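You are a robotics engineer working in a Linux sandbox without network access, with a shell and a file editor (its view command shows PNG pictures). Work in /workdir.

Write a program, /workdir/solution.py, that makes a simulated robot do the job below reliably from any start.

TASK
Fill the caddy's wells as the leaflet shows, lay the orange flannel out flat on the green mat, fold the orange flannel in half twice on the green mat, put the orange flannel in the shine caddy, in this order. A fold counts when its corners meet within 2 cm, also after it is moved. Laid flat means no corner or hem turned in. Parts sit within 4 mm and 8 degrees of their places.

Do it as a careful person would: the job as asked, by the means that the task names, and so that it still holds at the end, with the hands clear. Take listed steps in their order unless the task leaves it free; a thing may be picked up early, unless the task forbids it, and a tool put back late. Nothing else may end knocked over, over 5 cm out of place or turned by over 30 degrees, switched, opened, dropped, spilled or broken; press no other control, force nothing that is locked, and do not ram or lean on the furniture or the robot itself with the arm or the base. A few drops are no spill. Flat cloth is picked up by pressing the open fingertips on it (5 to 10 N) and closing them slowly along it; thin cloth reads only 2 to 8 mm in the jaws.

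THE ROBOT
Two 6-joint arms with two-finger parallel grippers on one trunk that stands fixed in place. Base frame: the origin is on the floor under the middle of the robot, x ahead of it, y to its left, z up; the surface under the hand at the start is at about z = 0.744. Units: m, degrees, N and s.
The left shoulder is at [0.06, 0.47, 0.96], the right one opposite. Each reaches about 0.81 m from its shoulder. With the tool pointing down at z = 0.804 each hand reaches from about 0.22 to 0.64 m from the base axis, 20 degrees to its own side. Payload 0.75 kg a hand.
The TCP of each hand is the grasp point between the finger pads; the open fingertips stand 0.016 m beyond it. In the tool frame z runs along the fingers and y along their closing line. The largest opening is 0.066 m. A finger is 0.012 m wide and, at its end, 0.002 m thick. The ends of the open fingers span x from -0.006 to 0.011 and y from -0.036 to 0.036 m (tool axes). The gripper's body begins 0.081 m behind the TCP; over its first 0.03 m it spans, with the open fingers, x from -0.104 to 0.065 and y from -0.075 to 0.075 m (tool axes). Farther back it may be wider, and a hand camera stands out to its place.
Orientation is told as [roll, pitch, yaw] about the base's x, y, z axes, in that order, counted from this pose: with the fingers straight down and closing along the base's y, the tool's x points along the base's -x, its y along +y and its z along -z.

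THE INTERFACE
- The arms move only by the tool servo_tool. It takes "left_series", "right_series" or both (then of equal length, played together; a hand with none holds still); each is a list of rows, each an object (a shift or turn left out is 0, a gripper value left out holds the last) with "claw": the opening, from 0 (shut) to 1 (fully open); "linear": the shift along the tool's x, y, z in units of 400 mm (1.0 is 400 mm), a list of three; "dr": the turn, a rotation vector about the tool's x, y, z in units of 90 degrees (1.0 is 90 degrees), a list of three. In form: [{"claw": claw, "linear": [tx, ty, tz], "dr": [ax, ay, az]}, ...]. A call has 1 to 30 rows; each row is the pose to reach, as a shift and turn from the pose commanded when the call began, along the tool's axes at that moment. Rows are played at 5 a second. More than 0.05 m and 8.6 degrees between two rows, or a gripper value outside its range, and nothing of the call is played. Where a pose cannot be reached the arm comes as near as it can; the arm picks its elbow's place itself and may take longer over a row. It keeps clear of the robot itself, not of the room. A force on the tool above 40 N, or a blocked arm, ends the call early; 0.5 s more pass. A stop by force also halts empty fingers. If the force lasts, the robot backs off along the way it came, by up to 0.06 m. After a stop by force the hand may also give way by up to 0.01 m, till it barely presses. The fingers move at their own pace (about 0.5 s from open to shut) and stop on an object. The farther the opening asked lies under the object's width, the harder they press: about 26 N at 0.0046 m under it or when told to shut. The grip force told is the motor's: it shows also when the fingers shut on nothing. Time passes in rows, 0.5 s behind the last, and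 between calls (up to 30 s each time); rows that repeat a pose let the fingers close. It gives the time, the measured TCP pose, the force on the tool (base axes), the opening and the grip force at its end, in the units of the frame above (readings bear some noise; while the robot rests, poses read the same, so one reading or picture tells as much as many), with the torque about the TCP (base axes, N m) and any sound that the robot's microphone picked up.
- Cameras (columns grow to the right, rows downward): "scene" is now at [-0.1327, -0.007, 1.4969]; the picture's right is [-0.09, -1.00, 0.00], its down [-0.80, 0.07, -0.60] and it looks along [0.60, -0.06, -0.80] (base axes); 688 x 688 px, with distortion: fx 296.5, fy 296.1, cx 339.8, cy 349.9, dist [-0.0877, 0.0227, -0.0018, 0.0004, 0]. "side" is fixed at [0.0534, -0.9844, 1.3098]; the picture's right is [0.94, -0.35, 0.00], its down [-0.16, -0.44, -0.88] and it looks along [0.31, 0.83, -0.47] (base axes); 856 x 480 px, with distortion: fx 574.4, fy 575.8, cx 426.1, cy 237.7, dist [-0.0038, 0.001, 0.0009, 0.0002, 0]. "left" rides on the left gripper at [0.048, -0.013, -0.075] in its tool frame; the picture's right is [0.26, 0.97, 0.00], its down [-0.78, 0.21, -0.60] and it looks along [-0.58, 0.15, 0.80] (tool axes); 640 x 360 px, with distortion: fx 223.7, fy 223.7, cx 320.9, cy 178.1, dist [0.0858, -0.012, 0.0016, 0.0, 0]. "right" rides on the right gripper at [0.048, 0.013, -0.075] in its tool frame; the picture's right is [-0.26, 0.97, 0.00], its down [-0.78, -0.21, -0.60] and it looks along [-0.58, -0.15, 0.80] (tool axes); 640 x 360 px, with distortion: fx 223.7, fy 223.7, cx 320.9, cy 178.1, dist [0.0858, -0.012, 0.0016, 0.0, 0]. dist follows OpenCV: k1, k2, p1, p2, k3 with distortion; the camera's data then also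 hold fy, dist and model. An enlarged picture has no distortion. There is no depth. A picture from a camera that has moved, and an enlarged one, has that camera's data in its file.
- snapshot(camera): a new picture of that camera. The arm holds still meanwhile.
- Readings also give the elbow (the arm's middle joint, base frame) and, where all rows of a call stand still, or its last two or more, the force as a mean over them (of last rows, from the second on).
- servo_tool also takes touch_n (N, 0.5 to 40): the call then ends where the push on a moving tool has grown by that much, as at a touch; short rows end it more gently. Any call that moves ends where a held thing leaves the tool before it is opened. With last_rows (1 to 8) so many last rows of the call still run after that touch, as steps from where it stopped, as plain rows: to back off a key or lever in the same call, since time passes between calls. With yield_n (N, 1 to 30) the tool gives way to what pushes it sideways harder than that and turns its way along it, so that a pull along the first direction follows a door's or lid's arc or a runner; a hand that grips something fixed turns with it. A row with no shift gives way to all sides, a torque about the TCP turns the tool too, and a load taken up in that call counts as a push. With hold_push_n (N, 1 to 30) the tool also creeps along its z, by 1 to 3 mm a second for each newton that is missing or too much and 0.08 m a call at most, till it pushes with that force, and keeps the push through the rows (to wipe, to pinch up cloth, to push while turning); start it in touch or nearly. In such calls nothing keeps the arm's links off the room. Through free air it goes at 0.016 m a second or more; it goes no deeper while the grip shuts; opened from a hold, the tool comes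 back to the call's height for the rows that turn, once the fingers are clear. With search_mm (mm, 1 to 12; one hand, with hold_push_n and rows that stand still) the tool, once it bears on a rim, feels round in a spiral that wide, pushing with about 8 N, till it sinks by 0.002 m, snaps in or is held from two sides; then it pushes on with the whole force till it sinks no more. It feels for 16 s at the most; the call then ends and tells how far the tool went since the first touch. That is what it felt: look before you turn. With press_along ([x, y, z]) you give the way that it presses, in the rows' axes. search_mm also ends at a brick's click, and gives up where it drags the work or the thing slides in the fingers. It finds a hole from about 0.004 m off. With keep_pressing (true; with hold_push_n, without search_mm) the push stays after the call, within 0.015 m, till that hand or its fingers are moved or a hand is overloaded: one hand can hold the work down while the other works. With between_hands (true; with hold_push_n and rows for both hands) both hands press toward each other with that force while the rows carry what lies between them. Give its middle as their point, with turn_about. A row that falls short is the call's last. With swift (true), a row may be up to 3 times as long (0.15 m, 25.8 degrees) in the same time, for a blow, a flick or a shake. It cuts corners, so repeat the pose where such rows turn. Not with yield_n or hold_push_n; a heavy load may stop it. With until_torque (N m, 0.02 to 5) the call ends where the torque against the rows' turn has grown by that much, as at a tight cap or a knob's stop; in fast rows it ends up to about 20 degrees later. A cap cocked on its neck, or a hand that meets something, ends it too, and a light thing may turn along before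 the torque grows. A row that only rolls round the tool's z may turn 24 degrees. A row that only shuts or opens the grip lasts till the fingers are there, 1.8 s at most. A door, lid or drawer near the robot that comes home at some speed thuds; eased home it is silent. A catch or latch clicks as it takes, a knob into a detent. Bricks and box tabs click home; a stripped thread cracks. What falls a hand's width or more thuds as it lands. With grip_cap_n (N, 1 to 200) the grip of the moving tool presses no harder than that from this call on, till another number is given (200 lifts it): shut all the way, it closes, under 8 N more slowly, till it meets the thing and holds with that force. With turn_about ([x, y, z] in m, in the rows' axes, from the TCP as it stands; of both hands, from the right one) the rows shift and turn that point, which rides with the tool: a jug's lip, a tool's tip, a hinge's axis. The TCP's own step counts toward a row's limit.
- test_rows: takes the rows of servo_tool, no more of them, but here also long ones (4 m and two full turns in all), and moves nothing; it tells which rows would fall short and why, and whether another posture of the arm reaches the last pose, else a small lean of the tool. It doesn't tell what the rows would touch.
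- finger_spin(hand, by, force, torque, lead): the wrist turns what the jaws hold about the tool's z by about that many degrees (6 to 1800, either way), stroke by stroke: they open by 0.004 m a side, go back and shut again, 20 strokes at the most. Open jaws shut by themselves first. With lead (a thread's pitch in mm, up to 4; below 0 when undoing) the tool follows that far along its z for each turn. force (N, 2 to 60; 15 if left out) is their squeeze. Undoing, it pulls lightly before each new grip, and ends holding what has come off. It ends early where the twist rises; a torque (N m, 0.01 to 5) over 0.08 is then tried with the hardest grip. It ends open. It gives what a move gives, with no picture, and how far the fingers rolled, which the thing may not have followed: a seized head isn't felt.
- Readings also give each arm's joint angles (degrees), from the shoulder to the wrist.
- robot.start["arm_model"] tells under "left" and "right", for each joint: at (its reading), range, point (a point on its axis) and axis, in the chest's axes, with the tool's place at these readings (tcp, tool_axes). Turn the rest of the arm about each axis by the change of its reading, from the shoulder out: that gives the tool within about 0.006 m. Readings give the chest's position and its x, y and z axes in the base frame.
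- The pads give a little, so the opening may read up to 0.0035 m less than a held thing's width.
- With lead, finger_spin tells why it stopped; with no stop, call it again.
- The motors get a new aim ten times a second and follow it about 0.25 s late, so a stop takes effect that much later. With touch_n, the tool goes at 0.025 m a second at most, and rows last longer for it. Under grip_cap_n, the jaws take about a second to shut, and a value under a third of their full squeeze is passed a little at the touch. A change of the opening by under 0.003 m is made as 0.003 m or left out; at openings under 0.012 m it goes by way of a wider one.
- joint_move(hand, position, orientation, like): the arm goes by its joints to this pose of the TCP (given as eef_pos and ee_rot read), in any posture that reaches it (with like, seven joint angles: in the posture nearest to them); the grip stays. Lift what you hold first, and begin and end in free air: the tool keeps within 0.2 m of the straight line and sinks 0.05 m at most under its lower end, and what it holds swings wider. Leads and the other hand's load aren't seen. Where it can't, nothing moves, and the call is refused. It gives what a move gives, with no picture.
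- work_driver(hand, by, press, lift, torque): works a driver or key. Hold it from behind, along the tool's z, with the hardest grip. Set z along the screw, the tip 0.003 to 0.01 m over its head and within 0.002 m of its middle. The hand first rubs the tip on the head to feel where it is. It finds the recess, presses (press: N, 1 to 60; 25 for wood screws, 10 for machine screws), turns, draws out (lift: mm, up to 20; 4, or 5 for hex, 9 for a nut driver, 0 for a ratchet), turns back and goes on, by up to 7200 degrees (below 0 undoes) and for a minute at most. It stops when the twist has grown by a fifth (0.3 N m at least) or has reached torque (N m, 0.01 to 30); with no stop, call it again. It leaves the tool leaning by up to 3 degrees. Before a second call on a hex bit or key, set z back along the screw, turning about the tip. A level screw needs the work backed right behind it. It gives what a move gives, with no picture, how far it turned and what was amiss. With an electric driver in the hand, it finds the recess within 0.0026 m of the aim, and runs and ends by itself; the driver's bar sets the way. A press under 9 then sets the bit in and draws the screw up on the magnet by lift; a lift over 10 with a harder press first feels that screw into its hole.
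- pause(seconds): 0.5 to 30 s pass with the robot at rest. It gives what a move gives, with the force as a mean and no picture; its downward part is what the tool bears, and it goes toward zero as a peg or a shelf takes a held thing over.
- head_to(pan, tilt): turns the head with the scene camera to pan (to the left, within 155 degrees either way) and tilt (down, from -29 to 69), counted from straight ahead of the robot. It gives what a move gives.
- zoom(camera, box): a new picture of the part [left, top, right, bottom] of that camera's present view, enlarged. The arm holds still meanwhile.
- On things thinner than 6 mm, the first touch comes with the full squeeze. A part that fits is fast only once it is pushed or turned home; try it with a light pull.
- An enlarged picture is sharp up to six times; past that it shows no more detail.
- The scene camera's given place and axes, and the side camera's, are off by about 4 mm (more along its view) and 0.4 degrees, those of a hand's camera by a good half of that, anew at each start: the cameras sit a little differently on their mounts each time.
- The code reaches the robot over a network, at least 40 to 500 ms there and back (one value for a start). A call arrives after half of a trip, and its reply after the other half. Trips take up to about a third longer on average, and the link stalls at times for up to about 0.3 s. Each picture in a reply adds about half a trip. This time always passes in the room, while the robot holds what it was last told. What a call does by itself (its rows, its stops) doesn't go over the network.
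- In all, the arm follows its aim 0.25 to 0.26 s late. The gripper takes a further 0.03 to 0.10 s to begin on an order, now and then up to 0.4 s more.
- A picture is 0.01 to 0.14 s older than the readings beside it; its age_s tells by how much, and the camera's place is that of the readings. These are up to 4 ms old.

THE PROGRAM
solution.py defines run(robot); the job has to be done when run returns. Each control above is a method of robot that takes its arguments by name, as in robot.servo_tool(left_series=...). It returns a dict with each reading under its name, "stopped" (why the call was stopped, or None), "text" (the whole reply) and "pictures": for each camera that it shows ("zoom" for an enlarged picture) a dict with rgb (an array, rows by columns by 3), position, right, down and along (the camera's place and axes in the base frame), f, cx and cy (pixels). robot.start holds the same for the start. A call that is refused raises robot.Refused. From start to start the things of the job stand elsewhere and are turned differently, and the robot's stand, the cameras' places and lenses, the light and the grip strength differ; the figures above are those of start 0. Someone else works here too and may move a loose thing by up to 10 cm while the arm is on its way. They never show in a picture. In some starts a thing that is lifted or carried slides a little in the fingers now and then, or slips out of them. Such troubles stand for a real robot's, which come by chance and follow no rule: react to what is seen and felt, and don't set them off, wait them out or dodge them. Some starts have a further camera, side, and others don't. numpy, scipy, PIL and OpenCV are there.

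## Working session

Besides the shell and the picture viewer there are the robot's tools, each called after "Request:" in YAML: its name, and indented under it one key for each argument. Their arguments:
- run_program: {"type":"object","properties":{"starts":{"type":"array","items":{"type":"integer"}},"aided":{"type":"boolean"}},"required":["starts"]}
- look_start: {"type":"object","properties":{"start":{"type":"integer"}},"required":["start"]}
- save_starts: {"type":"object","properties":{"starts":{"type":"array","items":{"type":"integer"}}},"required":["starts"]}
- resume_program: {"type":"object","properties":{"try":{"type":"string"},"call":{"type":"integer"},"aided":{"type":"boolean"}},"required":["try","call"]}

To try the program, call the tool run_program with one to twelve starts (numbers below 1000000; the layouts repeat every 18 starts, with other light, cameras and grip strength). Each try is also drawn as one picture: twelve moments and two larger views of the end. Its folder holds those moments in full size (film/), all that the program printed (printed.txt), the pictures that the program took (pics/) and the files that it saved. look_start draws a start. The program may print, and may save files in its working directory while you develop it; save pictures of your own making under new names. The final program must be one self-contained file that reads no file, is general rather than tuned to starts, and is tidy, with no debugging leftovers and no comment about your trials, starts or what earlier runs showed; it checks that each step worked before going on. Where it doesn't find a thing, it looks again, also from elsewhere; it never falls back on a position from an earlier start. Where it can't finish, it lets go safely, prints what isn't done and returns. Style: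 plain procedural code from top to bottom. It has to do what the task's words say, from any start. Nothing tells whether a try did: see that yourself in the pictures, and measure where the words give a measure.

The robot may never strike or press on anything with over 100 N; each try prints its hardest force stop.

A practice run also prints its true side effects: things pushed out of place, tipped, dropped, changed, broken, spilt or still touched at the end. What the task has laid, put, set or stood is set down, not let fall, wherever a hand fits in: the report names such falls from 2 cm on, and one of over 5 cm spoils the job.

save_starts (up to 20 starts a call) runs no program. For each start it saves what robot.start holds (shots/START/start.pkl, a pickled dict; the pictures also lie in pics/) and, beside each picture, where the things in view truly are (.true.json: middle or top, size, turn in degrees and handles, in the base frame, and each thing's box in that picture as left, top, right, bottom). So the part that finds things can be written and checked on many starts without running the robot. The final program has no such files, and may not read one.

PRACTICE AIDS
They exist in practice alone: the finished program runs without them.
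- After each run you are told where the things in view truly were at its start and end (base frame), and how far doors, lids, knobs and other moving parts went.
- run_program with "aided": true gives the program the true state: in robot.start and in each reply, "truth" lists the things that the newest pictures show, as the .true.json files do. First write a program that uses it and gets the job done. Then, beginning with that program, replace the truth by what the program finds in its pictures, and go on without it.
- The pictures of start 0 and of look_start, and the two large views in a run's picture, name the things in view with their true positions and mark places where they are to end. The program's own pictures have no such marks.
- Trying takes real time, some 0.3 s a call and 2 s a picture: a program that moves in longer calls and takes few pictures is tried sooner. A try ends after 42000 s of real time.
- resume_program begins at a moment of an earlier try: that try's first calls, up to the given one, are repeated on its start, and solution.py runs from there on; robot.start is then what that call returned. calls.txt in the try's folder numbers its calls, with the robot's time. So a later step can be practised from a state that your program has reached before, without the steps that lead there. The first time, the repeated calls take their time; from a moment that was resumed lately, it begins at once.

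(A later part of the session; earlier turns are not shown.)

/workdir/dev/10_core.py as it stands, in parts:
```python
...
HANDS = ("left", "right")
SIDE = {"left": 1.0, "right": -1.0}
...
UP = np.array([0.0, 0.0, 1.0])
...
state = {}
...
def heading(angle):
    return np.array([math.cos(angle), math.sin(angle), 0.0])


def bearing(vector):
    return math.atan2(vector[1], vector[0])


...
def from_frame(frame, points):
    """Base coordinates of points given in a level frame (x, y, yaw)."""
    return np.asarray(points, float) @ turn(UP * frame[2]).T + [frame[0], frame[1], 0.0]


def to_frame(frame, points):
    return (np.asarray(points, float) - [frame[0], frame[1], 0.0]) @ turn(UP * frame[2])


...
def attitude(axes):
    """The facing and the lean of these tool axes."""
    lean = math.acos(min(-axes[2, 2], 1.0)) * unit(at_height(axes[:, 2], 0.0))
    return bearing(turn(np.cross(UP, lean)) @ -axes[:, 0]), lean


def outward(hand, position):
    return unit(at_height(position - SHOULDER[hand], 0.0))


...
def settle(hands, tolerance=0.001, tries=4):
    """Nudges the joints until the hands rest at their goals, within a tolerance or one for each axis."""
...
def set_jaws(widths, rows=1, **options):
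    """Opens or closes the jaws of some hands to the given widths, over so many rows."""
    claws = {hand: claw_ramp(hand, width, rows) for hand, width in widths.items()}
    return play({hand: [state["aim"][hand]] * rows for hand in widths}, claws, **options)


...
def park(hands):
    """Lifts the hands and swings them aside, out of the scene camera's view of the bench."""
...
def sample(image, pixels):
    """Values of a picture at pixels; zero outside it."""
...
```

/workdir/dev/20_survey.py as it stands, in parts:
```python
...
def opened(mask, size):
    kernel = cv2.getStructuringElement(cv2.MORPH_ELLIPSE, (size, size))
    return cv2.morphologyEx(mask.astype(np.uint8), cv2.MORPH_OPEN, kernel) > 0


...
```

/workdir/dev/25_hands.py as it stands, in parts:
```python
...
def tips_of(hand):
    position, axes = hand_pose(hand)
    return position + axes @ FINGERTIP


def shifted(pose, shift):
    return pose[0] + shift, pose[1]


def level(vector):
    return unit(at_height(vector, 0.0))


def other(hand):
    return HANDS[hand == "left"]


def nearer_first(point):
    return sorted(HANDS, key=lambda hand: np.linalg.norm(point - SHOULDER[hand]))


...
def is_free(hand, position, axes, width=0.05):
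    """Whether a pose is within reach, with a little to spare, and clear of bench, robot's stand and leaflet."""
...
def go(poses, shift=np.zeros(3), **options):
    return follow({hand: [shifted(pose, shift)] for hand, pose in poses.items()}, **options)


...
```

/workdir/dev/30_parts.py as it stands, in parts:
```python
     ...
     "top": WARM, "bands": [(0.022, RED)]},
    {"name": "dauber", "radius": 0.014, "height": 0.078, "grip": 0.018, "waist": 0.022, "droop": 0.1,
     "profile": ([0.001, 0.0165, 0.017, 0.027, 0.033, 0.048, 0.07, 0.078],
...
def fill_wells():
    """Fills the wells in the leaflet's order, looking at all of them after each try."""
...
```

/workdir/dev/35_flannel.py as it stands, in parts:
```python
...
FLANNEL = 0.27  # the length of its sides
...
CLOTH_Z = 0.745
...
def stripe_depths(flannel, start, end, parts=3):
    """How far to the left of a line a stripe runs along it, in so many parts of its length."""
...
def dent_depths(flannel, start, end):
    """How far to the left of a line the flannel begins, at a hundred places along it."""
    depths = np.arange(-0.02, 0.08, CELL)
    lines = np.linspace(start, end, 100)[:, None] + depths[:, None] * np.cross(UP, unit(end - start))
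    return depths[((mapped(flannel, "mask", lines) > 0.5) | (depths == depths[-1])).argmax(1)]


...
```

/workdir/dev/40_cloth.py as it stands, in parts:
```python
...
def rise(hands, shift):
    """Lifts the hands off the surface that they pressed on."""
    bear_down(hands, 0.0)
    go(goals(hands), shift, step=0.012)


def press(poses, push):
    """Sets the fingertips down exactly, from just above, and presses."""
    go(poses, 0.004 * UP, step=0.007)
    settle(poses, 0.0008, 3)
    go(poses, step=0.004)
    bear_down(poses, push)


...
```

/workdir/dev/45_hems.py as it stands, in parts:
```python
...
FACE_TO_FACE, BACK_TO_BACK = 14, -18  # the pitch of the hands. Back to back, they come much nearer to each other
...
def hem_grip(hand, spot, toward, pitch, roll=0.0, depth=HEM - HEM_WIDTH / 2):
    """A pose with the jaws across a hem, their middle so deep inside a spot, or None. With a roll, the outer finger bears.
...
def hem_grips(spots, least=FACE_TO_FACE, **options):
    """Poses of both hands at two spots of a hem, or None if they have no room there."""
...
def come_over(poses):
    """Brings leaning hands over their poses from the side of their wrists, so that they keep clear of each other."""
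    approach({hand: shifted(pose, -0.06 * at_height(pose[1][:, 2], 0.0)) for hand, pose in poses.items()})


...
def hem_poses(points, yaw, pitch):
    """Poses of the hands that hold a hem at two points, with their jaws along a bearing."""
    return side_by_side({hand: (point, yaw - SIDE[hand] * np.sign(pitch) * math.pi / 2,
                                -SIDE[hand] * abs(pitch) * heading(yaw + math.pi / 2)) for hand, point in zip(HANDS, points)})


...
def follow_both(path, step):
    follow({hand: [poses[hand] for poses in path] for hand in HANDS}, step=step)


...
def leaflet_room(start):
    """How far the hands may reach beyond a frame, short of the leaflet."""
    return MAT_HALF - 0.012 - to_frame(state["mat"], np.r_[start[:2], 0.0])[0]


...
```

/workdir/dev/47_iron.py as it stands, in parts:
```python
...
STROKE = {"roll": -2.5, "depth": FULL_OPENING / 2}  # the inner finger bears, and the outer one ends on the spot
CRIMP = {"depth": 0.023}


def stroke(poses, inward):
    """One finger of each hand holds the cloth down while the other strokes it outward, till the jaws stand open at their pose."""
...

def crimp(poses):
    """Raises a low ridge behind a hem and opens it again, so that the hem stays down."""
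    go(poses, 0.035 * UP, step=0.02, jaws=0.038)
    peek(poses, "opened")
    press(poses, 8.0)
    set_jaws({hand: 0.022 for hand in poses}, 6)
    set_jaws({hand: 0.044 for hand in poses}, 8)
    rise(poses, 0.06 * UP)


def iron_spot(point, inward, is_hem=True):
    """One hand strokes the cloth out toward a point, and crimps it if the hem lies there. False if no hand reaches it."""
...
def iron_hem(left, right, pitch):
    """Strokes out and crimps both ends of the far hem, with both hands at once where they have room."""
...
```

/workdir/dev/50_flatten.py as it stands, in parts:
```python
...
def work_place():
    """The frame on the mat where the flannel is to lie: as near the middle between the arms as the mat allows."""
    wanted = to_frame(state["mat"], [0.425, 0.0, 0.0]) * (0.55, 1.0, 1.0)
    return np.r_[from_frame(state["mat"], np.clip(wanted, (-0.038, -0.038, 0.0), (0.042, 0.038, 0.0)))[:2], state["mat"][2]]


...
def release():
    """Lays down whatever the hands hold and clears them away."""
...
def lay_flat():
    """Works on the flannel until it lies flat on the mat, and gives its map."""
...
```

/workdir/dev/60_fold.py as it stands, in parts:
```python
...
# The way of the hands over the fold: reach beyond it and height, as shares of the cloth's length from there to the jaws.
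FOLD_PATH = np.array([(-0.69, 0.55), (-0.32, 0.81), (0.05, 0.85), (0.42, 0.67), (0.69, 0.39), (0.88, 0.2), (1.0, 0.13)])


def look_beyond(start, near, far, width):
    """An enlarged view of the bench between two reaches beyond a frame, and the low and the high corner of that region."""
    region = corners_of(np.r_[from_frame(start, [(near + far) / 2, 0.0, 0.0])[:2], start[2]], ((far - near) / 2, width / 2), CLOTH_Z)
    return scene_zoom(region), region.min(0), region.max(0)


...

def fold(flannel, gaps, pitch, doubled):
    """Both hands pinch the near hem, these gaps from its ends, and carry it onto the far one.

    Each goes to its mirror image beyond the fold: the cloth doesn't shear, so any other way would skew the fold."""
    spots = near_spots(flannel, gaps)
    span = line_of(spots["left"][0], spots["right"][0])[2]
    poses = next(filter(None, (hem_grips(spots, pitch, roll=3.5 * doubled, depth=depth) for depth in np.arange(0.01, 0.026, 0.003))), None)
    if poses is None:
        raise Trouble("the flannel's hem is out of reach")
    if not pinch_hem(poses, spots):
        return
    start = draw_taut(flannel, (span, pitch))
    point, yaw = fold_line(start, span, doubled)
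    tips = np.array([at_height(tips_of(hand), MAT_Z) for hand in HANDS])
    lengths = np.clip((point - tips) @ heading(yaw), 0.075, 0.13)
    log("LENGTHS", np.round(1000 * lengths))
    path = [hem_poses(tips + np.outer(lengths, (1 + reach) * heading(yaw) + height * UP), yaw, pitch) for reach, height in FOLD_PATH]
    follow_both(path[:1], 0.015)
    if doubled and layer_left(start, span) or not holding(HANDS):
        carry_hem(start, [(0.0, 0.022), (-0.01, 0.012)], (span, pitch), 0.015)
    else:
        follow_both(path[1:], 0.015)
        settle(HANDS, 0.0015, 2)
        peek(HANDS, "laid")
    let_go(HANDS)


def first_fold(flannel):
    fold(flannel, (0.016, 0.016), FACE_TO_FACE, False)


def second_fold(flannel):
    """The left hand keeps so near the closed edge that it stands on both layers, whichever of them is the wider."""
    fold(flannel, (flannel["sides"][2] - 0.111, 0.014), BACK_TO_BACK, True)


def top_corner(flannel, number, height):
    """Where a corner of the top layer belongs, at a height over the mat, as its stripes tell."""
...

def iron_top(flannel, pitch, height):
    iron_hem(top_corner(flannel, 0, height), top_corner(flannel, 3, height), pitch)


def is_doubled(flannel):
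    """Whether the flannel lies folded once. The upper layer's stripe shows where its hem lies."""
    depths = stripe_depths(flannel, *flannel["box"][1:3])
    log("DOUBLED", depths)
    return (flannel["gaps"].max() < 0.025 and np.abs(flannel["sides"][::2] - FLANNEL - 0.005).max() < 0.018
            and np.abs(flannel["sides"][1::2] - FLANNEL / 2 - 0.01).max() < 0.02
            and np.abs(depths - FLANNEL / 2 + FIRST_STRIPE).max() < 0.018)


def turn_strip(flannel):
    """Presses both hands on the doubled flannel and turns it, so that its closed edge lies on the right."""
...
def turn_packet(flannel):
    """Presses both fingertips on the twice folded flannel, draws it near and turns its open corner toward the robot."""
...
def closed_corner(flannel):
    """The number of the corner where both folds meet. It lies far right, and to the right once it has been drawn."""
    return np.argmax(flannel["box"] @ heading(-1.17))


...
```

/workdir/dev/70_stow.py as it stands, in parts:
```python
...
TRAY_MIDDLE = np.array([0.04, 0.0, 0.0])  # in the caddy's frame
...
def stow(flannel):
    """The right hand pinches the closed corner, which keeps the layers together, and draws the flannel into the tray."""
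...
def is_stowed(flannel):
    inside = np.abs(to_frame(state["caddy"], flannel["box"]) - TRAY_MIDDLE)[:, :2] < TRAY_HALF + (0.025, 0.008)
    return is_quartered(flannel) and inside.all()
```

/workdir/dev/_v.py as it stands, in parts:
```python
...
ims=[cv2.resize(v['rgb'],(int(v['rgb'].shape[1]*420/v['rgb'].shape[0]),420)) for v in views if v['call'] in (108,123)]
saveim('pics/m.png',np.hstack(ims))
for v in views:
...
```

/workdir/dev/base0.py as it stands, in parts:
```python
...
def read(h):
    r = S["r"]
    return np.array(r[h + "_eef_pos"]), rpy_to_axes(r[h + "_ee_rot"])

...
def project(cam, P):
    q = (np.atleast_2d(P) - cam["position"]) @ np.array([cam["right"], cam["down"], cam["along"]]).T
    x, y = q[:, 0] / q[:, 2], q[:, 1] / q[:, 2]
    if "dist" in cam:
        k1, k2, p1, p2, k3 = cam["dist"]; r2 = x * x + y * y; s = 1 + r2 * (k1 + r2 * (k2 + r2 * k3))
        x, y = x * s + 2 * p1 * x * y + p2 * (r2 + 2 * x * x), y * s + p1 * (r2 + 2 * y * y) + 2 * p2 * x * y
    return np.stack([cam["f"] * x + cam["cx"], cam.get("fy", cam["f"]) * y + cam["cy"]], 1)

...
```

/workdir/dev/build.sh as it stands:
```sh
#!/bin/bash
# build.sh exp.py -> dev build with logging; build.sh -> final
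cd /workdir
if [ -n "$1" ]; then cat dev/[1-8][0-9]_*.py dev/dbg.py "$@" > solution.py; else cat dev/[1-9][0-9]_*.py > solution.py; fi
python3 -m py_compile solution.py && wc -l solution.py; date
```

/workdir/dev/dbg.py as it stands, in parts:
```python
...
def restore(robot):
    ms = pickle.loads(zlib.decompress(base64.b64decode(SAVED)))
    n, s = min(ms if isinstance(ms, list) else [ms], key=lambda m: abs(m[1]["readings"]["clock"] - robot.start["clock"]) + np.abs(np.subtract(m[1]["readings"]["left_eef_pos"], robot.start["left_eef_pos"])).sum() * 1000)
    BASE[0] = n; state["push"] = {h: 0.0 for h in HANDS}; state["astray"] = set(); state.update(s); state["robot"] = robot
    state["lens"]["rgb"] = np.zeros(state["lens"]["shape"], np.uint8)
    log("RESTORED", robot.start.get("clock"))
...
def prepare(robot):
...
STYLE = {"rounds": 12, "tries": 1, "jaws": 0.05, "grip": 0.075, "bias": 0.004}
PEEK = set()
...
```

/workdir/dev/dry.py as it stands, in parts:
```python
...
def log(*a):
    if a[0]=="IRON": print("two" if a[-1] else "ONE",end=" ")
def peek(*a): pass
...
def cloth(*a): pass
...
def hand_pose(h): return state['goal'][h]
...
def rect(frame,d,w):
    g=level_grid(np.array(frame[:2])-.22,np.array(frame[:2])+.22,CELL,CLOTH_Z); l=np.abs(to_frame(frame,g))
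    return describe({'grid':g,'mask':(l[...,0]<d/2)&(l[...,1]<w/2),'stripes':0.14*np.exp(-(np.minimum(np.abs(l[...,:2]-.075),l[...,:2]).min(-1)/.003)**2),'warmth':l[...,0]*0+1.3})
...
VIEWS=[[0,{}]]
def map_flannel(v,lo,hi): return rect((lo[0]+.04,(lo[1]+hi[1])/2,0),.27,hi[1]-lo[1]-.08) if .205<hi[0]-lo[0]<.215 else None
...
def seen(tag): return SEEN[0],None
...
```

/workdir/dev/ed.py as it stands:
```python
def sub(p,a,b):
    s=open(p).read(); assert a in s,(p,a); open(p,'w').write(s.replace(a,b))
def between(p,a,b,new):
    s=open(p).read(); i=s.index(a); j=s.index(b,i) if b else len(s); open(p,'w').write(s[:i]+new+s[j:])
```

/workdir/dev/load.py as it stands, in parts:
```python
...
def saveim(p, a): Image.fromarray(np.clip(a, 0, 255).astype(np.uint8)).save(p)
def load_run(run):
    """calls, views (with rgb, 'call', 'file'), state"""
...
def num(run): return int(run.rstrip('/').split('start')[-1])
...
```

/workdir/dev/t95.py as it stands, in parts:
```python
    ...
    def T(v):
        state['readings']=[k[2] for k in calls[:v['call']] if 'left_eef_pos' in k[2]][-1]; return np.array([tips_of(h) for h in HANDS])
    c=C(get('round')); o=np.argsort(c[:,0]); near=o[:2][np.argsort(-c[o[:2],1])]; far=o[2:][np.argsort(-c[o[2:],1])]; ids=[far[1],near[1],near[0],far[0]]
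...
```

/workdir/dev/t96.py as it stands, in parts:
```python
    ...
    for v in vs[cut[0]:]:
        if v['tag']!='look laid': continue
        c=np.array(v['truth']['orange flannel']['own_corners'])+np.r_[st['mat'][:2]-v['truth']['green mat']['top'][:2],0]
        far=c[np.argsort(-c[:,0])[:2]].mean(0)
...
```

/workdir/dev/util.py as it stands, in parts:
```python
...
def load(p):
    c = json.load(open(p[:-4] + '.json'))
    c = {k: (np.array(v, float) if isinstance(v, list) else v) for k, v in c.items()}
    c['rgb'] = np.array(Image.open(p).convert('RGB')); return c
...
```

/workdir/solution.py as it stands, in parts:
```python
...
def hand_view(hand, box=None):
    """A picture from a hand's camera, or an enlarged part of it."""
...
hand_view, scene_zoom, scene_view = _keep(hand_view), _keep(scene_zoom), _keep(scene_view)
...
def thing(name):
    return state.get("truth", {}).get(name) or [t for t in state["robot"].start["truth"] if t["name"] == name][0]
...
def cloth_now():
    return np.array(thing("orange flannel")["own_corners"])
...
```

```bash
cd /workdir && cp dev/60_fold.py dev/old_fold18.py && sed -n '/^def stroke_out/,$p' dev/50_flatten.py && sed -n '/^def release/,/^def hang_out/p' dev/50_flatten.py && sed -n '/^def hand_view/,/^def /p' dev/*_core.py dev/20_survey.py | head -30; cat dev/dry.py | head -60
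```

```text
def stroke_out(flannel, stroked):
    """Strokes out the worst flaw, but none near a place where that was in vain: there the cloth is tucked under.

    Adds it to those that were stroked. False if none is left."""
    flaws = flaws_of(flannel)
    vain = [flaw for flaw in flaws for lacking, place, _ in stroked
            if np.linalg.norm(flaw[1] - place) < 0.03 and flaw[0] > lacking - 0.006]
    for lacking, place, way in flaws:
        if not any(np.linalg.norm(place - near) < 0.1 or way @ along > 0.9 for _, near, along in vain):
            stroked.append((lacking, place, way))
            short = max(2 * lacking - 0.042, 0.0)
            if iron_spot(place + (0.006 - short) * way, -way, short == 0):
                return True
    return False


def skew_of(flannel):
    """By how much the diagonal from the far left corner is too short. It is best a little the longer one:

    its corners go round the outside of the second fold."""
    square = flannel["square"]
    return np.linalg.norm(square[1] - square[3]) + 0.006 - np.linalg.norm(square[0] - square[2])


def square_up(flannel, more):
    """One hand holds down a far corner while the other stretches the short diagonal from there. False if they can't reach."""
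    square, skew = flannel["square"], skew_of(flannel)
    starts = square.mean(0) + 0.76 * (square[int(skew < 0)::2] - square.mean(0))
    is_near = starts[:, :1] == starts[:, 0].min()
    log("STRETCH %.0f" % (1000 * skew))
    return drag(starts, starts + is_near * (0.38 * abs(skew) + more) * level(starts[is_near[:, 0]][0] - square.mean(0)))


def smooth_out(flannel):
    """Puts the open flannel in its place, strokes out what is turned in on top, irons the hem that was held and pulls it square.

    Gives its map."""
    stroked, slides, stretches, ironed = [], 0, 0, False
    while is_open(flannel) and len(stroked) < 10:
        if not is_in_place(flannel) and slides < 2 and slide_flannel(flannel, work_place()):
            slides += 1
        elif not ironed and all(flaw[0] < 0.025 for flaw in flaws_of(flannel)):
            iron_hem(*flannel["square"][::3], FACE_TO_FACE)
            ironed = True
        elif not stroke_out(flannel, stroked):
            stretches += 1
            if not (is_flat(flannel) and abs(skew_of(flannel)) > 0.008 and stretches < 4 and square_up(flannel, 0.004 * stretches)):
                break
        park(HANDS)
        flannel = seen("look round smooth")[0]
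    log("SKEW %.0f" % (1000 * skew_of(flannel)))
    return flannel


def lay_flat():
    """Works on the flannel until it lies flat on the mat, and gives its map."""
    best, idle = 0.0, 0
    for count in range(STYLE["rounds"]):
        flannel = smooth_out(seen("look round%d" % count)[0])
        if is_flat(flannel) and overhang(flannel["square"]) < 0.01:
            return flannel
        idle = 0 if flannel["area"] > min(1.05 * best, 0.8 * FLANNEL ** 2) else idle + 1
        best = max(best, flannel["area"])
        if idle == 4 or not open_out(flannel):
            best = 0.0
            hang_out(flannel)
        release()
    raise Trouble("the flannel would not lie flat")
def release():
    """Lays down whatever the hands hold and clears them away."""
    held = [hand for hand in HANDS if 0.001 < opening(hand) < 0.015]
    if len(held) == 1 and held_point(held[0])[2] > MAT_Z + 0.06:
        park([other(held[0])])
        trail(held[0])
    if held:
        let_go(held)
    park(HANDS)


def hang_out(flannel):
def hand_view(hand, box=None):
    """A picture from a hand's camera, or an enlarged part of it."""
    if box is None:
        view = command("snapshot", camera=hand)["pictures"][hand]
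    else:
        view = command("zoom", camera=hand, box=[float(v) for v in box])["pictures"]["zoom"]
    mount, mount_axes = state["mount"][hand]
    axes = Rotation.from_matrix(camera_axes(view) @ mount_axes.T).as_matrix()
    view = dict(view, hand=hand, opening=opening(hand), joints=joints_of(hand, view["position"] - axes @ mount, axes))
    return corrected_hand(view, state["errors"][hand])


def begin(robot):
# kinematic dry run of the cloth steps on all mats
exec(open('/workdir/dev/load.py').read())
exec([l for l in open('/workdir/dev/dbg.py') if l.startswith('STYLE')][0])
def log(*a):
    if a[0]=="IRON": print("two" if a[-1] else "ONE",end=" ")
def peek(*a): pass
def show(*a): pass
def mark(*a): pass
def cloth(*a): pass
def hand_view(*a): pass
def cloth_now(): return np.zeros((4,3))
TRACE=[]; W={h:0.066 for h in HANDS}; CLASH=[]
def play(aims, claws=None, **o):
    for h,p in aims.items():
        for pose in p: TRACE.append((h,joints_of(h,*pose),pose))
        state['aim'][h]=p[-1]
        if claws and h in claws: W[h]=max(claws[h][-1]*FULL_OPENING,0.003)
    CLASH.append(not apart(state['goal']))
    return {'stopped':None}
def hand_pose(h): return state['goal'][h]
def opening(h): return W[h]
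def thickness(h): return 0.0036
def reset_aim(h): pass
def take_stock(h): pass
def covered(p): return 0
def shortfall(*a): return 0.015
def find_caddy(w): pass
_carrying=carrying; SHORT=[]
def carrying(hand, point, *a, **k):
    p=_carrying(hand, point, *a, **k); SHORT.append(np.linalg.norm(p[0]+p[1]@FINGERTIP-point)); return p
def setup(n, seed=0):
    t=truth_of(n); m=t['green mat']['top']; rng=np.random.default_rng(seed)
    state.update(mat=np.array([m[0],m[1],0.0]),caddy=np.array([m[0]-.01,m[1]-.325,0.0]),errors={h:np.r_[rng.normal(0,.03,6)*(seed>0),np.zeros(24)] for h in HANDS},trim={h:np.zeros(6) for h in HANDS},going={h:np.zeros(6) for h in HANDS},goal={},aim={},slant={h:0. for h in HANDS},push={h:0. for h in HANDS},astray=set())
    for h in HANDS:
        W[h]=0.066
        f=math.radians(35)*SIDE[h]; state['goal'][h]=state['aim'][h]=(at_height(SHOULDER[h]+.27*heading(f),1.06),tool_axes(f))
def report(tag):
    out=''
    for h in HANDS:
        q=np.degrees([x[1] for x in TRACE if x[0]==h])
        if len(q): out+=' %s q2<%3.0f q4 %4.0f..%3.0f q5 %3.0f..%3.0f q6 %4.0f..%3.0f j%3.0f x%.3f'%(h[0],q[:,1].max(),q[:,3].min(),q[:,3].max(),q[:,4].min(),q[:,4].max(),q[:,5].min(),q[:,5].max(),np.abs(np.diff(q,axis=0)).max(),min(x[2][0][0] for x in TRACE if x[0]==h))
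    print(tag,out,'short %.0f'%(1000*max(SHORT,default=0)),'clash',sum(CLASH)); TRACE.clear(); SHORT.clear(); CLASH.clear()
def rect(frame,d,w):
    g=level_grid(np.array(frame[:2])-.22,np.array(frame[:2])+.22,CELL,CLOTH_Z); l=np.abs(to_frame(frame,g))
    return describe({'grid':g,'mask':(l[...,0]<d/2)&(l[...,1]<w/2),'stripes':0.14*np.exp(-(np.minimum(np.abs(l[...,:2]-.075),l[...,:2]).min(-1)/.003)**2),'warmth':l[...,0]*0+1.3})
def scene_zoom(r): return None
state['lens']={'position':np.array([-.13,0,1.5])}
VIEWS=[[0,{}]]
def map_flannel(v,lo,hi): return rect((lo[0]+.04,(lo[1]+hi[1])/2,0),.27,hi[1]-lo[1]-.08) if .205<hi[0]-lo[0]<.215 else None
def layer_left(*a): return False
_pr=pressing; PIT=[]
def pressing(hand,point,facing,pitch=0,*a):
    p=_pr(hand,point,facing,pitch,*a); PIT.append(None if p is None else round(np.degrees(attitude(p[1])[1])@heading(facing))); return p
def quarter():
    x,y,yaw=fold_place(); return rect((x+.0675,y+.0675,yaw),.135,.135)
SEEN=[None]
def seen(tag): return SEEN[0],None
MATS=(0,1,5,14,16)
if __name__=='__main__':
  for name in sys.argv[2:]:
```

```bash
cd /workdir && cat > dev/t97.py <<'E'
# stripe reading at fold-2 "laid"
exec(open('dev/load.py').read())
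ims=[]
for run in sys.argv[1:]:
    calls,views,st=load_run(run); state.update(st)
    vs=[v for v in views if v.get('tag','').startswith('look')]
    cut=[i for i,v in enumerate(vs) if 'drawn' in v['tag']]
    if not cut: continue
    for v in vs[cut[0]:]:
        if v['tag']!='look laid': continue
        state['readings']=[c[2] for c in calls[:v['call']] if 'left_eef_pos' in c[2]][-1]
        c=np.array(v['truth']['orange flannel']['own_corners'])+np.r_[st['mat'][:2]-v['truth']['green mat']['top'][:2],0]
        far=c[np.argsort(-c[:,0])[:2]].mean(0)
        l,r=tips_of('left'),tips_of('right'); yaw=bearing(-hand_pose('left')[1][:,1]); fr=np.r_[l[:2],yaw]
        fl=map_flannel(v,l-[.14,.13,0],l+[.07,.06,0])
        a,b=from_frame(fr,[[.015,-.04,CLOTH_Z],[.015,.016,CLOTH_Z]])
        s=.015-stripe_depths(fl,a,b,1)[0]; f=to_frame(fr,far)[0]
        d=np.arange(.07,-.075,-.0007); w=np.arange(.05,-.12,-.0007)
        g=from_frame(fr,np.stack(np.broadcast_arrays(d[:,None],w[None],CLOTH_Z),-1)); im=np.ascontiguousarray(sample(v['rgb'],project(v,g)))
        for x,col in((s,(255,255,0)),(f,(0,255,255)),(0,(255,255,255))): cv2.line(im,(0,int((.07-x)/.0007)),(30,int((.07-x)/.0007)),col,1)
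        cv2.putText(im,'%s f%.0f s%.0f'%(run[5:].replace('start',''),1000*f,1000*s),(2,200),0,.4,(255,255,255),1,cv2.LINE_AA); ims.append(im)
ims+=[ims[0]*0]*(-len(ims)%6)
saveim('pics/m.png',np.vstack([np.hstack(ims[i:i+6]) for i in range(0,len(ims),6)]))
E
python3 dev/t97.py runs/110_start* runs/109_start9
```

```text
(no output)
```

View /workdir/pics/m.png

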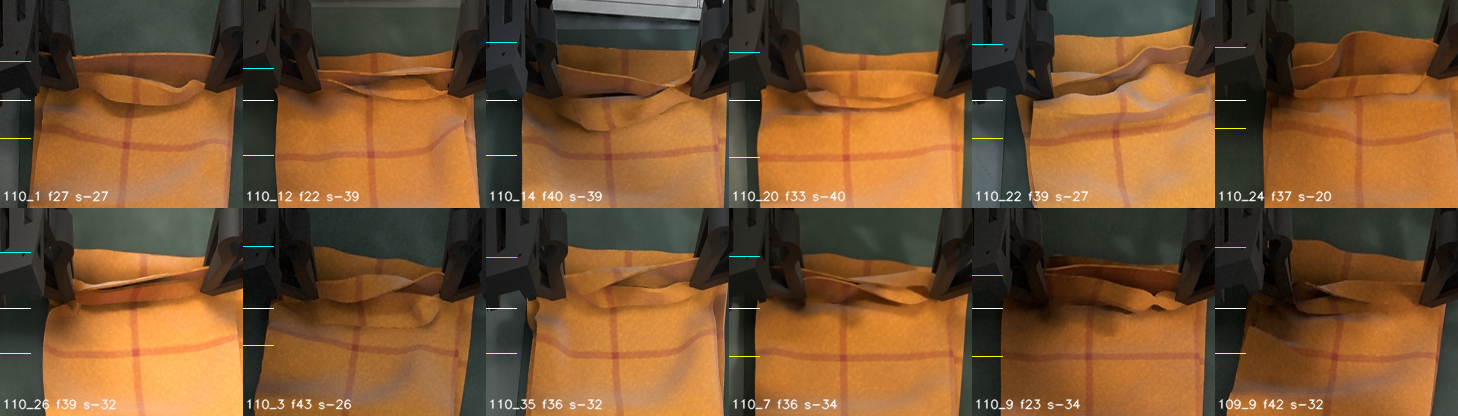

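```bash
cd /workdir && cat > dev/ed_tmp.py <<'E'
exec(open('dev/ed.py').read())
p='dev/60_fold.py'
sub(p,'''def fold(flannel, gaps''','''def fold_path(ends, lengths, yaw, pitch, peel):
    """Poses of the hands on their way over the fold to two ends. With a peel, they go higher and roll the fold further on."""
    peels = peel * np.interp(FOLD_PATH[:, 1], (FOLD_PATH[-1, 1], FOLD_PATH[:, 1].max()), (0, 1))
    return [hem_poses(ends + np.outer(lengths, (reach - 1) * heading(yaw) + height * UP) + more * (heading(yaw) + UP), yaw, pitch)
            for (reach, height), more in zip(FOLD_PATH, peels)]


def shortfall(yaw):
    """By how much the held corners will fall short of the far edge, which shows between the hands. Their stripe tells that."""
    frame = np.r_[tips_of("left")[:2], yaw]
    flannel = map_flannel(*look_beyond(np.r_[from_frame(frame, [0.0, -0.04, 0.0])[:2], yaw], -0.13, 0.08, 0.18))
    VIEWS[-1][1]["tag"] = "look laid"; cloth("laid")
    if flannel is None:
        return 0.0
    edge = 0.065 - np.percentile(dent_depths(flannel, *from_frame(frame, [[0.065, aside, CLOTH_Z] for aside in (-0.055, -0.028)])), 70)
    stripe = 0.015 - stripe_depths(flannel, *from_frame(frame, [[0.015, aside, CLOTH_Z] for aside in (-0.03, 0.016)]), 1)[0]
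    log("SHORTFALL edge %.0f stripe %.0f" % (1000 * edge, 1000 * stripe))
    return edge - stripe - 0.059


def lay_on_corners(ends, lengths, yaw, pitch):
    """Moves the held hem till it lies over the far one. Where the fold won't roll along, they go over it again."""
    for peel in (0.0, 0.01, 0.02):
        short = np.clip(shortfall(yaw), -0.02, 0.02)
        if abs(short) < 0.004 + 0.1 * peel:
            return
        ends = ends + min(short, leaflet_room(ends[0])) * heading(yaw)
        path = fold_path(ends, lengths, yaw, pitch, PEEL + math.copysign(peel, short))
        follow_both(path[-2:1:-1] + path[3:] if peel else path[-1:], 0.015)
        settle(HANDS, 0.0015, 2)
    shortfall(yaw)


def fold(flannel, gaps''')
sub(p,'''(0.88, 0.2), (1.0, 0.13)])
''','''(0.88, 0.2), (1.0, 0.13)])
PEEL = 0.008  # how much higher and further they go with two layers
''')
sub(p,'''    path = [hem_poses(tips + np.outer(lengths, (1 + reach) * heading(yaw) + height * UP), yaw, pitch) for reach, height in FOLD_PATH]
''','''    ends = tips + np.outer(2 * lengths + PEEL * doubled, heading(yaw))
    path = fold_path(ends, lengths, yaw, pitch, PEEL * doubled)
''')
sub(p,'''        peek(HANDS, "laid")
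''','''        if doubled:
            lay_on_corners(ends, lengths, yaw, pitch)
''')
between(p,'def iron_top','def is_doubled','''def corner_spot(flannel, number, height, way):
    """The spot at a top corner's end of the hem that lies across the side toward the next corner (way 1) or the last (-1)."""
    inward, along = (level(flannel["box"][(number + k) % 4] - flannel["box"][number]) for k in (way, -way))
    return top_corner(flannel, number, height) + 0.013 * along, inward


def stroke_top(flannel, pitch, height):
    stroke_hem(top_corner(flannel, 0, height), top_corner(flannel, 3, height), pitch)


''')
p='dev/47_iron.py'
sub(p,'CRIMP = {"depth": 0.023}\n','')
s=open(p).read(); s=s[:s.index('def crimp(')]+'''def grips_at(point, inward, **options):
    """Each hand that reaches a spot of a hem, with its pose and the way along its jaws, the best first."""
    for slant, hand in itertools.product(np.radians([0, 20, -20, 40, -40]), nearer_first(point)):
        way = heading(bearing(inward) + slant)
        pose = hem_grip(hand, (point, way), point + outward(hand, point), 0, **options)
        if pose is not None and is_free(hand, *shifted(pose, options["depth"] * way), 0.0):
            yield hand, pose, way


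def stroke_spot(point, inward):
    """One hand strokes the cloth out toward a point. False if no hand reaches it."""
    for hand, pose, way in grips_at(point, inward, **STROKE):
        log("STROKE", hand, point, "%.0f" % math.degrees(bearing(way)))
        park([other(hand)])
        stroke({hand: pose}, way)
        return True
    return False


def crimp(point, inward):
    """One hand comes down on a raised hem from behind, pinches a low ridge there and opens it, so that the hem stays down."""
    for hand, pose, way in itertools.islice(grips_at(point, inward, depth=0.023), 1):
        log("CRIMP", hand, point, "%.0f %.0f" % (math.degrees(bearing(inward)), math.degrees(bearing(way))), np.degrees(attitude(pose[1])[1]).round())
        park([other(hand)])
        come_over({hand: shifted(pose, 0.02 * way)})
        go({hand: pose}, 0.02 * way + 0.028 * UP, step=0.02, jaws=0.038)
        settle([hand], 0.0015, 1)
        press({hand: pose}, 8.0)
        set_jaws({hand: 0.022}, 6)
        peek([hand], "ridge")
        set_jaws({hand: 0.044}, 8)
        rise([hand], 0.06 * UP)


def stroke_hem(left, right, pitch):
    """Strokes out both ends of the far hem, with both hands at once where they have room."""
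    along = level(right - left)
    spots = {hand: (end + SIDE[hand] * 0.013 * along, np.cross(along, UP)) for hand, end in zip(HANDS, (left, right))}
    poses = hem_grips(spots, pitch, **STROKE)
    log("IRON", left, right, bool(poses))
    if poses:
        stroke(poses, spots["left"][1])
    else:
        for spot in spots.values():
            stroke_spot(*spot)
'''
open(p,'w').write(s)
p='dev/50_flatten.py'
sub(p,'''            if iron_spot(place + (0.006 - short) * way, -way, short == 0):
''','''            if stroke_spot(place + (0.006 - short) * way, -way):
                if short == 0:
                    crimp(place + 0.006 * way, -way)
''')
sub(p,'iron_hem(*flannel','stroke_hem(*flannel')
sub('dev/30_parts.py','"height": 0.078, "grip": 0.018','"height": 0.078, "grip": 0.016')
E
python3 dev/ed_tmp.py && cat > dev/e56.py <<'E'

def after(tag):
    release()
    return seen("look " + tag)[0]

def folds(f):
    PEEK.update(["ridge"])
    for _ in range(3):
        first_fold(f)
        f = after("first_fold")
        if f["area"] < 0.8 * FLANNEL ** 2: break
    stroke_top(f, FACE_TO_FACE, 0.003)
    f = after("stroked fold")
    crimp(*corner_spot(f, 3, 0.003, -1))
    f = after("ironed fold")
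    is_doubled(f)
    turn_strip(f)
    f = after("drawn fold")
    for _ in range(3):
        second_fold(f)
        f = after("second_fold")
        if f["area"] < 0.42 * FLANNEL ** 2: break
    stroke_top(f, BACK_TO_BACK, 0.007)
    f = after("stroked fold")
    crimp(*corner_spot(f, 0, 0.007, 1))
    f = after("crimped fold")
    turn_packet(f)
    f = after("turned fold")
    for _ in range(2):
        stow(f)
        f = after("stow")
        if np.abs(to_frame(state["caddy"], f["middle"]) - TRAY_MIDDLE)[1] < 0.1: break
    for way in (1, -1):
        crimp(*corner_spot(f, closed_corner(f) - 2, 0.009, way))
        f = after("crimp%d" % way)
    log("STOWED", is_stowed(f))

@guarded
def run(robot):
    if "SAVED" in globals():
        restore(robot)
    else:
        prepare(robot)
        fill_wells()
        park(HANDS)
    STYLE["rounds"] = 8
    folds(lay_flat())
E
sed -n '60,$p' dev/dry.py; cat dev/t82.py; sed -n '/^def approach/,/^def /p;/^def park/,/^def /p' dev/25_hands.py dev/10_core.py
```

```text
  for name in sys.argv[2:]:
    for n in MATS:
        setup(n,int(sys.argv[1]))
        try:
            if name=='f1': first_fold(rect(work_place(),.27,.27))
            if name=='turn': print(turn_over(rect((.45,.1,.3),.15,.2),np.linspace([.36,.14+lane()[1],CLOTH_Z],[.34,-.1+lane()[1],CLOTH_Z],240)),end=' '); release()
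            if name=='far': print(turn_over(rect((.45,.1,.3),.15,.2),np.linspace([.49,-.1,CLOTH_Z],[.5,.16,CLOTH_Z],260)),end=' '); release()
            if name=='side': print(turn_over(rect((.45,.1,.3),.15,.2),np.linspace([.51,.1,CLOTH_Z],[.3,.03,CLOTH_Z],230)),end=' '); release()
            if name=='side2': print(turn_over(rect((.45,.1,.3),.15,.2),np.linspace([.3,-.03,CLOTH_Z],[.51,0,CLOTH_Z],230)),end=' '); release()
            if name=='draw': print(draw(np.linspace([.46,.38,CLOTH_Z],[.58,.2,CLOTH_Z],220)),end=' '); release()
            if name=='hang': hang_out(rect((.45,.1,.3),.15,.2)); release()
            if name=='slide': print(slide_flannel(dict(square=corners_of(work_place()+[.025,0,0],(.135,.135),CLOTH_Z)[[0,1,2,3]]),work_place()),end=' ')
            if name=='sq':
                for k in (1,-1): print(square_up(dict(square=rect(work_place(),.27,.27)['box']+np.outer([k,0,0,k],[0,.015,0])),.004),end=' '); park(HANDS)
            if name=='tw': x,y,yaw=work_place(); turn_strip(rect((x+.0675,y,yaw),.135,.27))
            sp=on_mat([0.425, 0.0, 0.0], (FLANNEL / 2, FLANNEL / 4))
            if name=='f2': second_fold(rect((*sp,0),.27,.14))
            xf=min(.52,state['mat'][0]+.155)
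            if name=='i1': iron_top(rect((xf-.0675,work_place()[1],0),.135,.27),FACE_TO_FACE,.003)
            if name=='i2': iron_top(rect((xf-.0675,sp[1],0),.135,.135),BACK_TO_BACK,.007)
            sq=corners_of(work_place()+[.004,-.003,0],(.135,.135),CLOTH_Z); sq=sq[[np.argmax(sq@heading(a)) for a in np.radians([45,135,225,315])]]
            if name=='i0': iron_hem(sq[0],sq[3],FACE_TO_FACE)
            if name=='sp':
                for k in range(4):
                    print(int(iron_spot(sq[k],level(sq.mean(0)-sq[k]))),end=''); m=(sq[k]+sq[(k+1)%4])/2; print(int(iron_spot(m,level(sq.mean(0)-m))),end=' ')
            if name=='tp': turn_packet(rect((sp[0]+.0675,sp[1],0),.135,.135))
            pk=rect((*on_mat([0.38, -0.08, 0.0], (0.095, 0.095)),0),.135,.135)
            if name=='stow': press_corners(pk); stow(pk)
            park(HANDS)
        except Exception as e:
            import traceback; print('ERR',traceback.format_exc()[-300:])
        report('%s %2d %s'%(name,n,PIT[-4:])); PIT.clear()
# corners by layer for the two-hand folds: t82.py runs...
import sys,re,ast,numpy as np
f=lambda p:'(%3.0f %3.0f %2.0f)'%tuple(p)
for run in sys.argv[1:]:
    print('==',run); ids=None; hands={}
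    for l in open(run+'/log.txt'):
        m=re.match(r'\d+ t\d+ +(laid|swept) (left|right) \[(.*?)\] miss \[(.*?)\] lean (\d+)',l)
        if m: hands[m.group(2)]=(np.array(m.group(3).split(),float)*1000,np.array(m.group(4).split(),float),m.group(5))
        m=re.match(r'(\d+) t\d+ CLOTH (look )?([a-z_]+)(.*?)(\[\[.*?\]\])',l)
        if not m: continue
        c=np.array(ast.literal_eval(m.group(5)))*1000-[0,0,744]; tag=m.group(3)
        if tag=='round':
            o=np.argsort(c[:,0]); near=o[:2][np.argsort(-c[o[:2],1])]; far=o[2:][np.argsort(-c[o[2:],1])]
            ids=[far[1],near[1],near[0],far[0]]; flat=c[ids]; shown=False; continue   # L1 A right, L2 B right, L3 B left, L4 A left
        if ids is None or tag in('free','up','hang'): continue
        c=c[ids]; d=np.linalg.norm(c[:,None]-c[None],axis=2)
        if not shown: print('     flat far L',f(flat[3]),'R',f(flat[0]),'near L',f(flat[2]),'R',f(flat[1])); shown=True
        extra=' '.join('%s%s miss %s lean %s'%(h[0],np.round(p[:2]).astype(int),np.round(ms).astype(int),le) for h,(p,ms,le) in hands.items()) if tag=='laid' else ''; hands={}
        if d.max()>180: print('%4s %-11s L %s A %s  R %s A %s'%(m.group(1),tag,f(c[2]-np.r_[c[3,:2],0]),f(c[3]),f(c[1]-np.r_[c[0,:2],0]),f(c[0])),extra)
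        else: print('%4s %-11s'%(m.group(1),tag),f(c[0]),' '.join(f(p) for p in c[1:]-np.r_[c[0,:2],0]),'max %.0f'%d.max(),extra)
def approach(poses, height=0.07):
    """Brings hands from where they are to a height over their poses, keeping well above the bench."""
    paths = {}
    for hand, pose in poses.items():
        above = shifted(pose, height * UP)
        on_way = blend(hand, state["goal"][hand], above, 0.6, True)
        paths[hand] = [(at_height(on_way[0], max(on_way[0][2], 0.93)), on_way[1]), above]
    follow(paths, step=0.045, swing=True)


def push_down(hands, push):
def park(hands):
    """Lifts the hands and swings them aside, out of the scene camera's view of the bench."""
    paths = {}
    for hand in hands:
        position, axes = state["goal"][hand]
        state["trim"][hand] = np.zeros(6)
        out = outward(hand, position)
        span = min((position - SHOULDER[hand]) @ out, 0.4)
        facing = math.radians(35) * SIDE[hand]
        rest = at_height(SHOULDER[hand] + 0.27 * heading(facing), 1.06)
        if np.linalg.norm(position - rest) > 0.08:
            paths[hand] = [(at_height(SHOULDER[hand] + span * out, 1.0), tool_axes(bearing(out))),
                           (rest, tool_axes(facing))]
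    if paths:
        follow(paths, step=0.04, swing=True)
    for hand in sorted(state["astray"] & set(hands)):
        reset_aim(hand)


# ---------------------------------------------------------------- cameras

def camera_axes(view):
```

```bash
cd /workdir && cat > dev/ed_tmp.py <<'E'
exec(open('dev/ed.py').read())
p='dev/60_fold.py'
sub(p,'''    edge = 0.065 - np.percentile(dent_depths(flannel, *from_frame(frame, [[0.065, aside''','''    flannel["mask"] = opened(flannel["warmth"] > 0.4, 3)
    edge = 0.035 - np.percentile(dent_depths(flannel, *from_frame(frame, [[0.035, aside''')
p='dev/dry.py'
sub(p,"def shortfall(*a): return 0.015","def shortfall(*a): return 0.007")
sub(p,"if name=='i1': iron_top(rect((xf-.0675,work_place()[1],0),.135,.27),FACE_TO_FACE,.003)","if name=='i1': f=rect((xf-.0675,work_place()[1],0),.135,.27); stroke_top(f,FACE_TO_FACE,.003); park(HANDS); crimp(*corner_spot(f,3,.003,-1))")
sub(p,"if name=='i2': iron_top(rect((xf-.0675,sp[1],0),.135,.135),BACK_TO_BACK,.007)","if name=='i2': f=rect((xf-.05,sp[1],0),.135,.135); stroke_top(f,BACK_TO_BACK,.007); park(HANDS); crimp(*corner_spot(f,0,.007,1))")
sub(p,"iron_hem(","stroke_hem(")
s=open(p).read().replace('iron_spot(','stroke_spot(').replace('''    if a[0]=="IRON"''','''    if a[0]=="CRIMP": print(a[1][0],a[3],end=" ")
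    if a[0]=="IRON"''')
open(p,'w').write(s)
p='dev/t82.py'
sub(p,"([a-z_]+)(.*?)","([a-z_1-]+)(.*?)")
sub(p,"        if not m: continue\n","        if 'SHORTFALL' in l: print('      ',l.split(None,3)[3].strip())\n        if not m: continue\n")
sub(p,"tag in('free','up','hang')","tag in('free','up','hang','lifted')")
sub(p,"if tag=='laid' else ''","if 0 else ''")
E
python3 dev/ed_tmp.py; cat > dev/_v.py <<'E'
exec(open('dev/load.py').read())
VIEWS=[[0,{}]]; cloth=lambda t:0; log=lambda *a: print(*a,end=' | ')
for run in sorted(glob.glob('runs/110_start*')):
    calls,views,st=load_run(run); state.update(st)
    vs=[v for v in views if v.get('tag','')=='look laid']
    if len(vs)<2: continue
    v=vs[-1]; state['readings']=[c[2] for c in calls[:v['call']] if 'left_eef_pos' in c[2]][-1]
    scene_zoom=lambda r: v; print(num(run),end=' '); shortfall(bearing(-hand_pose('left')[1][:,1]))
E
python3 dev/_v.py; echo; python3 dev/dry.py 1 i1 f2 i2 | cut -c1-190
```

```text
1 SHORTFALL edge 33 stripe -26 | 12 SHORTFALL edge 32 stripe -39 | 14 SHORTFALL edge 36 stripe -39 | 20 SHORTFALL edge 32 stripe -40 | 22 SHORTFALL edge 44 stripe -28 | 24 SHORTFALL edge 41 stripe -19 | 26 SHORTFALL edge 39 stripe -32 | 3 SHORTFALL edge 35 stripe -23 | 35 SHORTFALL edge 41 stripe -32 | 7 SHORTFALL edge 34 stripe -34 | 9 SHORTFALL edge 33 stripe -34 | 
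two r -180 -180 i1  0 [14, 14, 0]  l q2< 69 q4   -8..  2 q5  50.. 88 q6   -1.. 50 j  9 x0.279 r q2< 55 q4   -1.. 19 q5  36.. 89 q6  -78.. -1 j  8 x0.280 short 0 clash 0
two r -180 -180 i1  1 [14, 14, 0]  l q2< 69 q4   -8..  2 q5  50.. 88 q6   -1.. 50 j  9 x0.279 r q2< 55 q4   -1.. 19 q5  36.. 89 q6  -78.. -1 j  8 x0.280 short 0 clash 0
two r -180 -180 i1  5 [14, 14, 0]  l q2< 53 q4  -14..  2 q5  38.. 88 q6   -1.. 66 j  8 x0.279 r q2< 69 q4   -1.. 13 q5  44.. 89 q6  -60.. -1 j 11 x0.280 short 0 clash 0
two r -180 -180 i1 14 [14, 14, 0]  l q2< 51 q4  -14..  2 q5  35.. 88 q6   -1.. 65 j  8 x0.279 r q2< 66 q4   -1.. 13 q5  41.. 89 q6  -59.. -1 j  9 x0.280 short 0 clash 0
two r -180 -180 i1 16 [14, 14, 0]  l q2< 56 q4  -12..  2 q5  40.. 88 q6   -1.. 62 j  7 x0.279 r q2< 65 q4   -1.. 14 q5  41.. 89 q6  -64.. -1 j  8 x0.280 short 0 clash 0
f2  0 [-18, -18]  l q2< 73 q4  -15..  2 q5  28.. 88 q6 -143.. -0 j  9 x0.279 r q2< 68 q4   -1.. 22 q5  22.. 89 q6   -1..130 j  8 x0.275 short 0 clash 0
f2  1 [-18, -18]  l q2< 73 q4  -15..  2 q5  31.. 88 q6 -140.. -0 j  9 x0.279 r q2< 68 q4   -1.. 22 q5  26.. 89 q6   -1..126 j  8 x0.275 short 0 clash 0
f2  5 [-18, -18]  l q2< 71 q4  -17..  2 q5  25.. 88 q6 -139.. -0 j 10 x0.279 r q2< 72 q4   -1.. 19 q5  25.. 89 q6   -1..135 j 10 x0.273 short 0 clash 0
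f2 14 [-18, -18]  l q2< 64 q4  -28..  2 q5  22.. 88 q6 -144.. -0 j 10 x0.264 r q2< 65 q4   -1.. 42 q5  22.. 89 q6   -1..141 j 11 x0.254 short 0 clash 0
f2 16 [-18, -18]  l q2< 71 q4  -17..  2 q5  28.. 88 q6 -134.. -0 j  9 x0.279 r q2< 72 q4   -1.. 19 q5  28.. 89 q6   -1..133 j  9 x0.274 short 0 clash 0
two l 180 180 i2  0 [-18, -18, 22]  l q2< 73 q4  -18..  2 q5  48.. 88 q6 -129.. 58 j 13 x0.279 r q2< 61 q4   -1.. 18 q5  43.. 89 q6   -1..119 j  7 x0.280 short 0 clash 0
two l 180 180 i2  1 [-18, -18, 22]  l q2< 73 q4  -18..  2 q5  48.. 88 q6 -129.. 58 j 13 x0.279 r q2< 61 q4   -1.. 18 q5  43.. 89 q6   -1..119 j  7 x0.280 short 0 clash 0
two l -180 -180 i2  5 [-18, -18, 12]  l q2< 73 q4  -14..  2 q5  44.. 88 q6 -125.. 52 j 14 x0.279 r q2< 65 q4   -1.. 16 q5  46.. 89 q6   -1..123 j  8 x0.280 short 0 clash 0
two l 180 180 i2 14 [-18, -18, 6]  l q2< 73 q4  -14..  2 q5  41.. 88 q6 -125.. 47 j 14 x0.279 r q2< 62 q4   -1.. 16 q5  43.. 89 q6   -1..124 j  9 x0.280 short 0 clash 0
two l -180 -180 i2 16 [-18, -18, 12]  l q2< 73 q4  -14..  2 q5  44.. 88 q6 -125.. 52 j 14 x0.279 r q2< 65 q4   -1.. 16 q5  46.. 89 q6   -1..123 j  8 x0.280 short 0 clash 0
```

```bash
cd /workdir && cat > dev/ed_tmp.py <<'E'
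exec(open('dev/ed.py').read())
p='dev/60_fold.py'
sub(p,'''    log("SHORTFALL edge %.0f stripe %.0f" % (1000 * edge, 1000 * stripe))
    return edge - stripe - 0.059
''','''    true = np.sort(to_frame(frame, cloth_now() + np.r_[state["mat"][:2] - thing("green mat")["top"][:2], 0])[:, 0])[2:].mean()
    hand_view("left"); VIEWS[-1][1]["tag"] = "s laid"
    log("SHORTFALL edge %.0f true %.0f stripe %.0f e %.0f" % (1000 * edge, 1000 * true, 1000 * stripe, 1000 * (true - stripe) - 57))
    return true - stripe - 0.057
''')
p='dev/e56.py'
sub(p,'''    crimp(*corner_spot(f, 0, 0.007, 1))
    f = after("crimped fold")
    turn_packet(f)
    f = after("turned fold")
''','''    turn_packet(f)
    f = after("turned fold")
    crimp(*corner_spot(f, closed_corner(f) - 2, 0.007, 1))
    f = after("crimped fold")
''')
E
python3 dev/ed_tmp.py; dev/build.sh dev/_cache.py dev/e56.py; python3 -c "import ast;ast.parse(open('solution.py').read())"
```

```text
2678 solution.py
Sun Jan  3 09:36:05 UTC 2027
```

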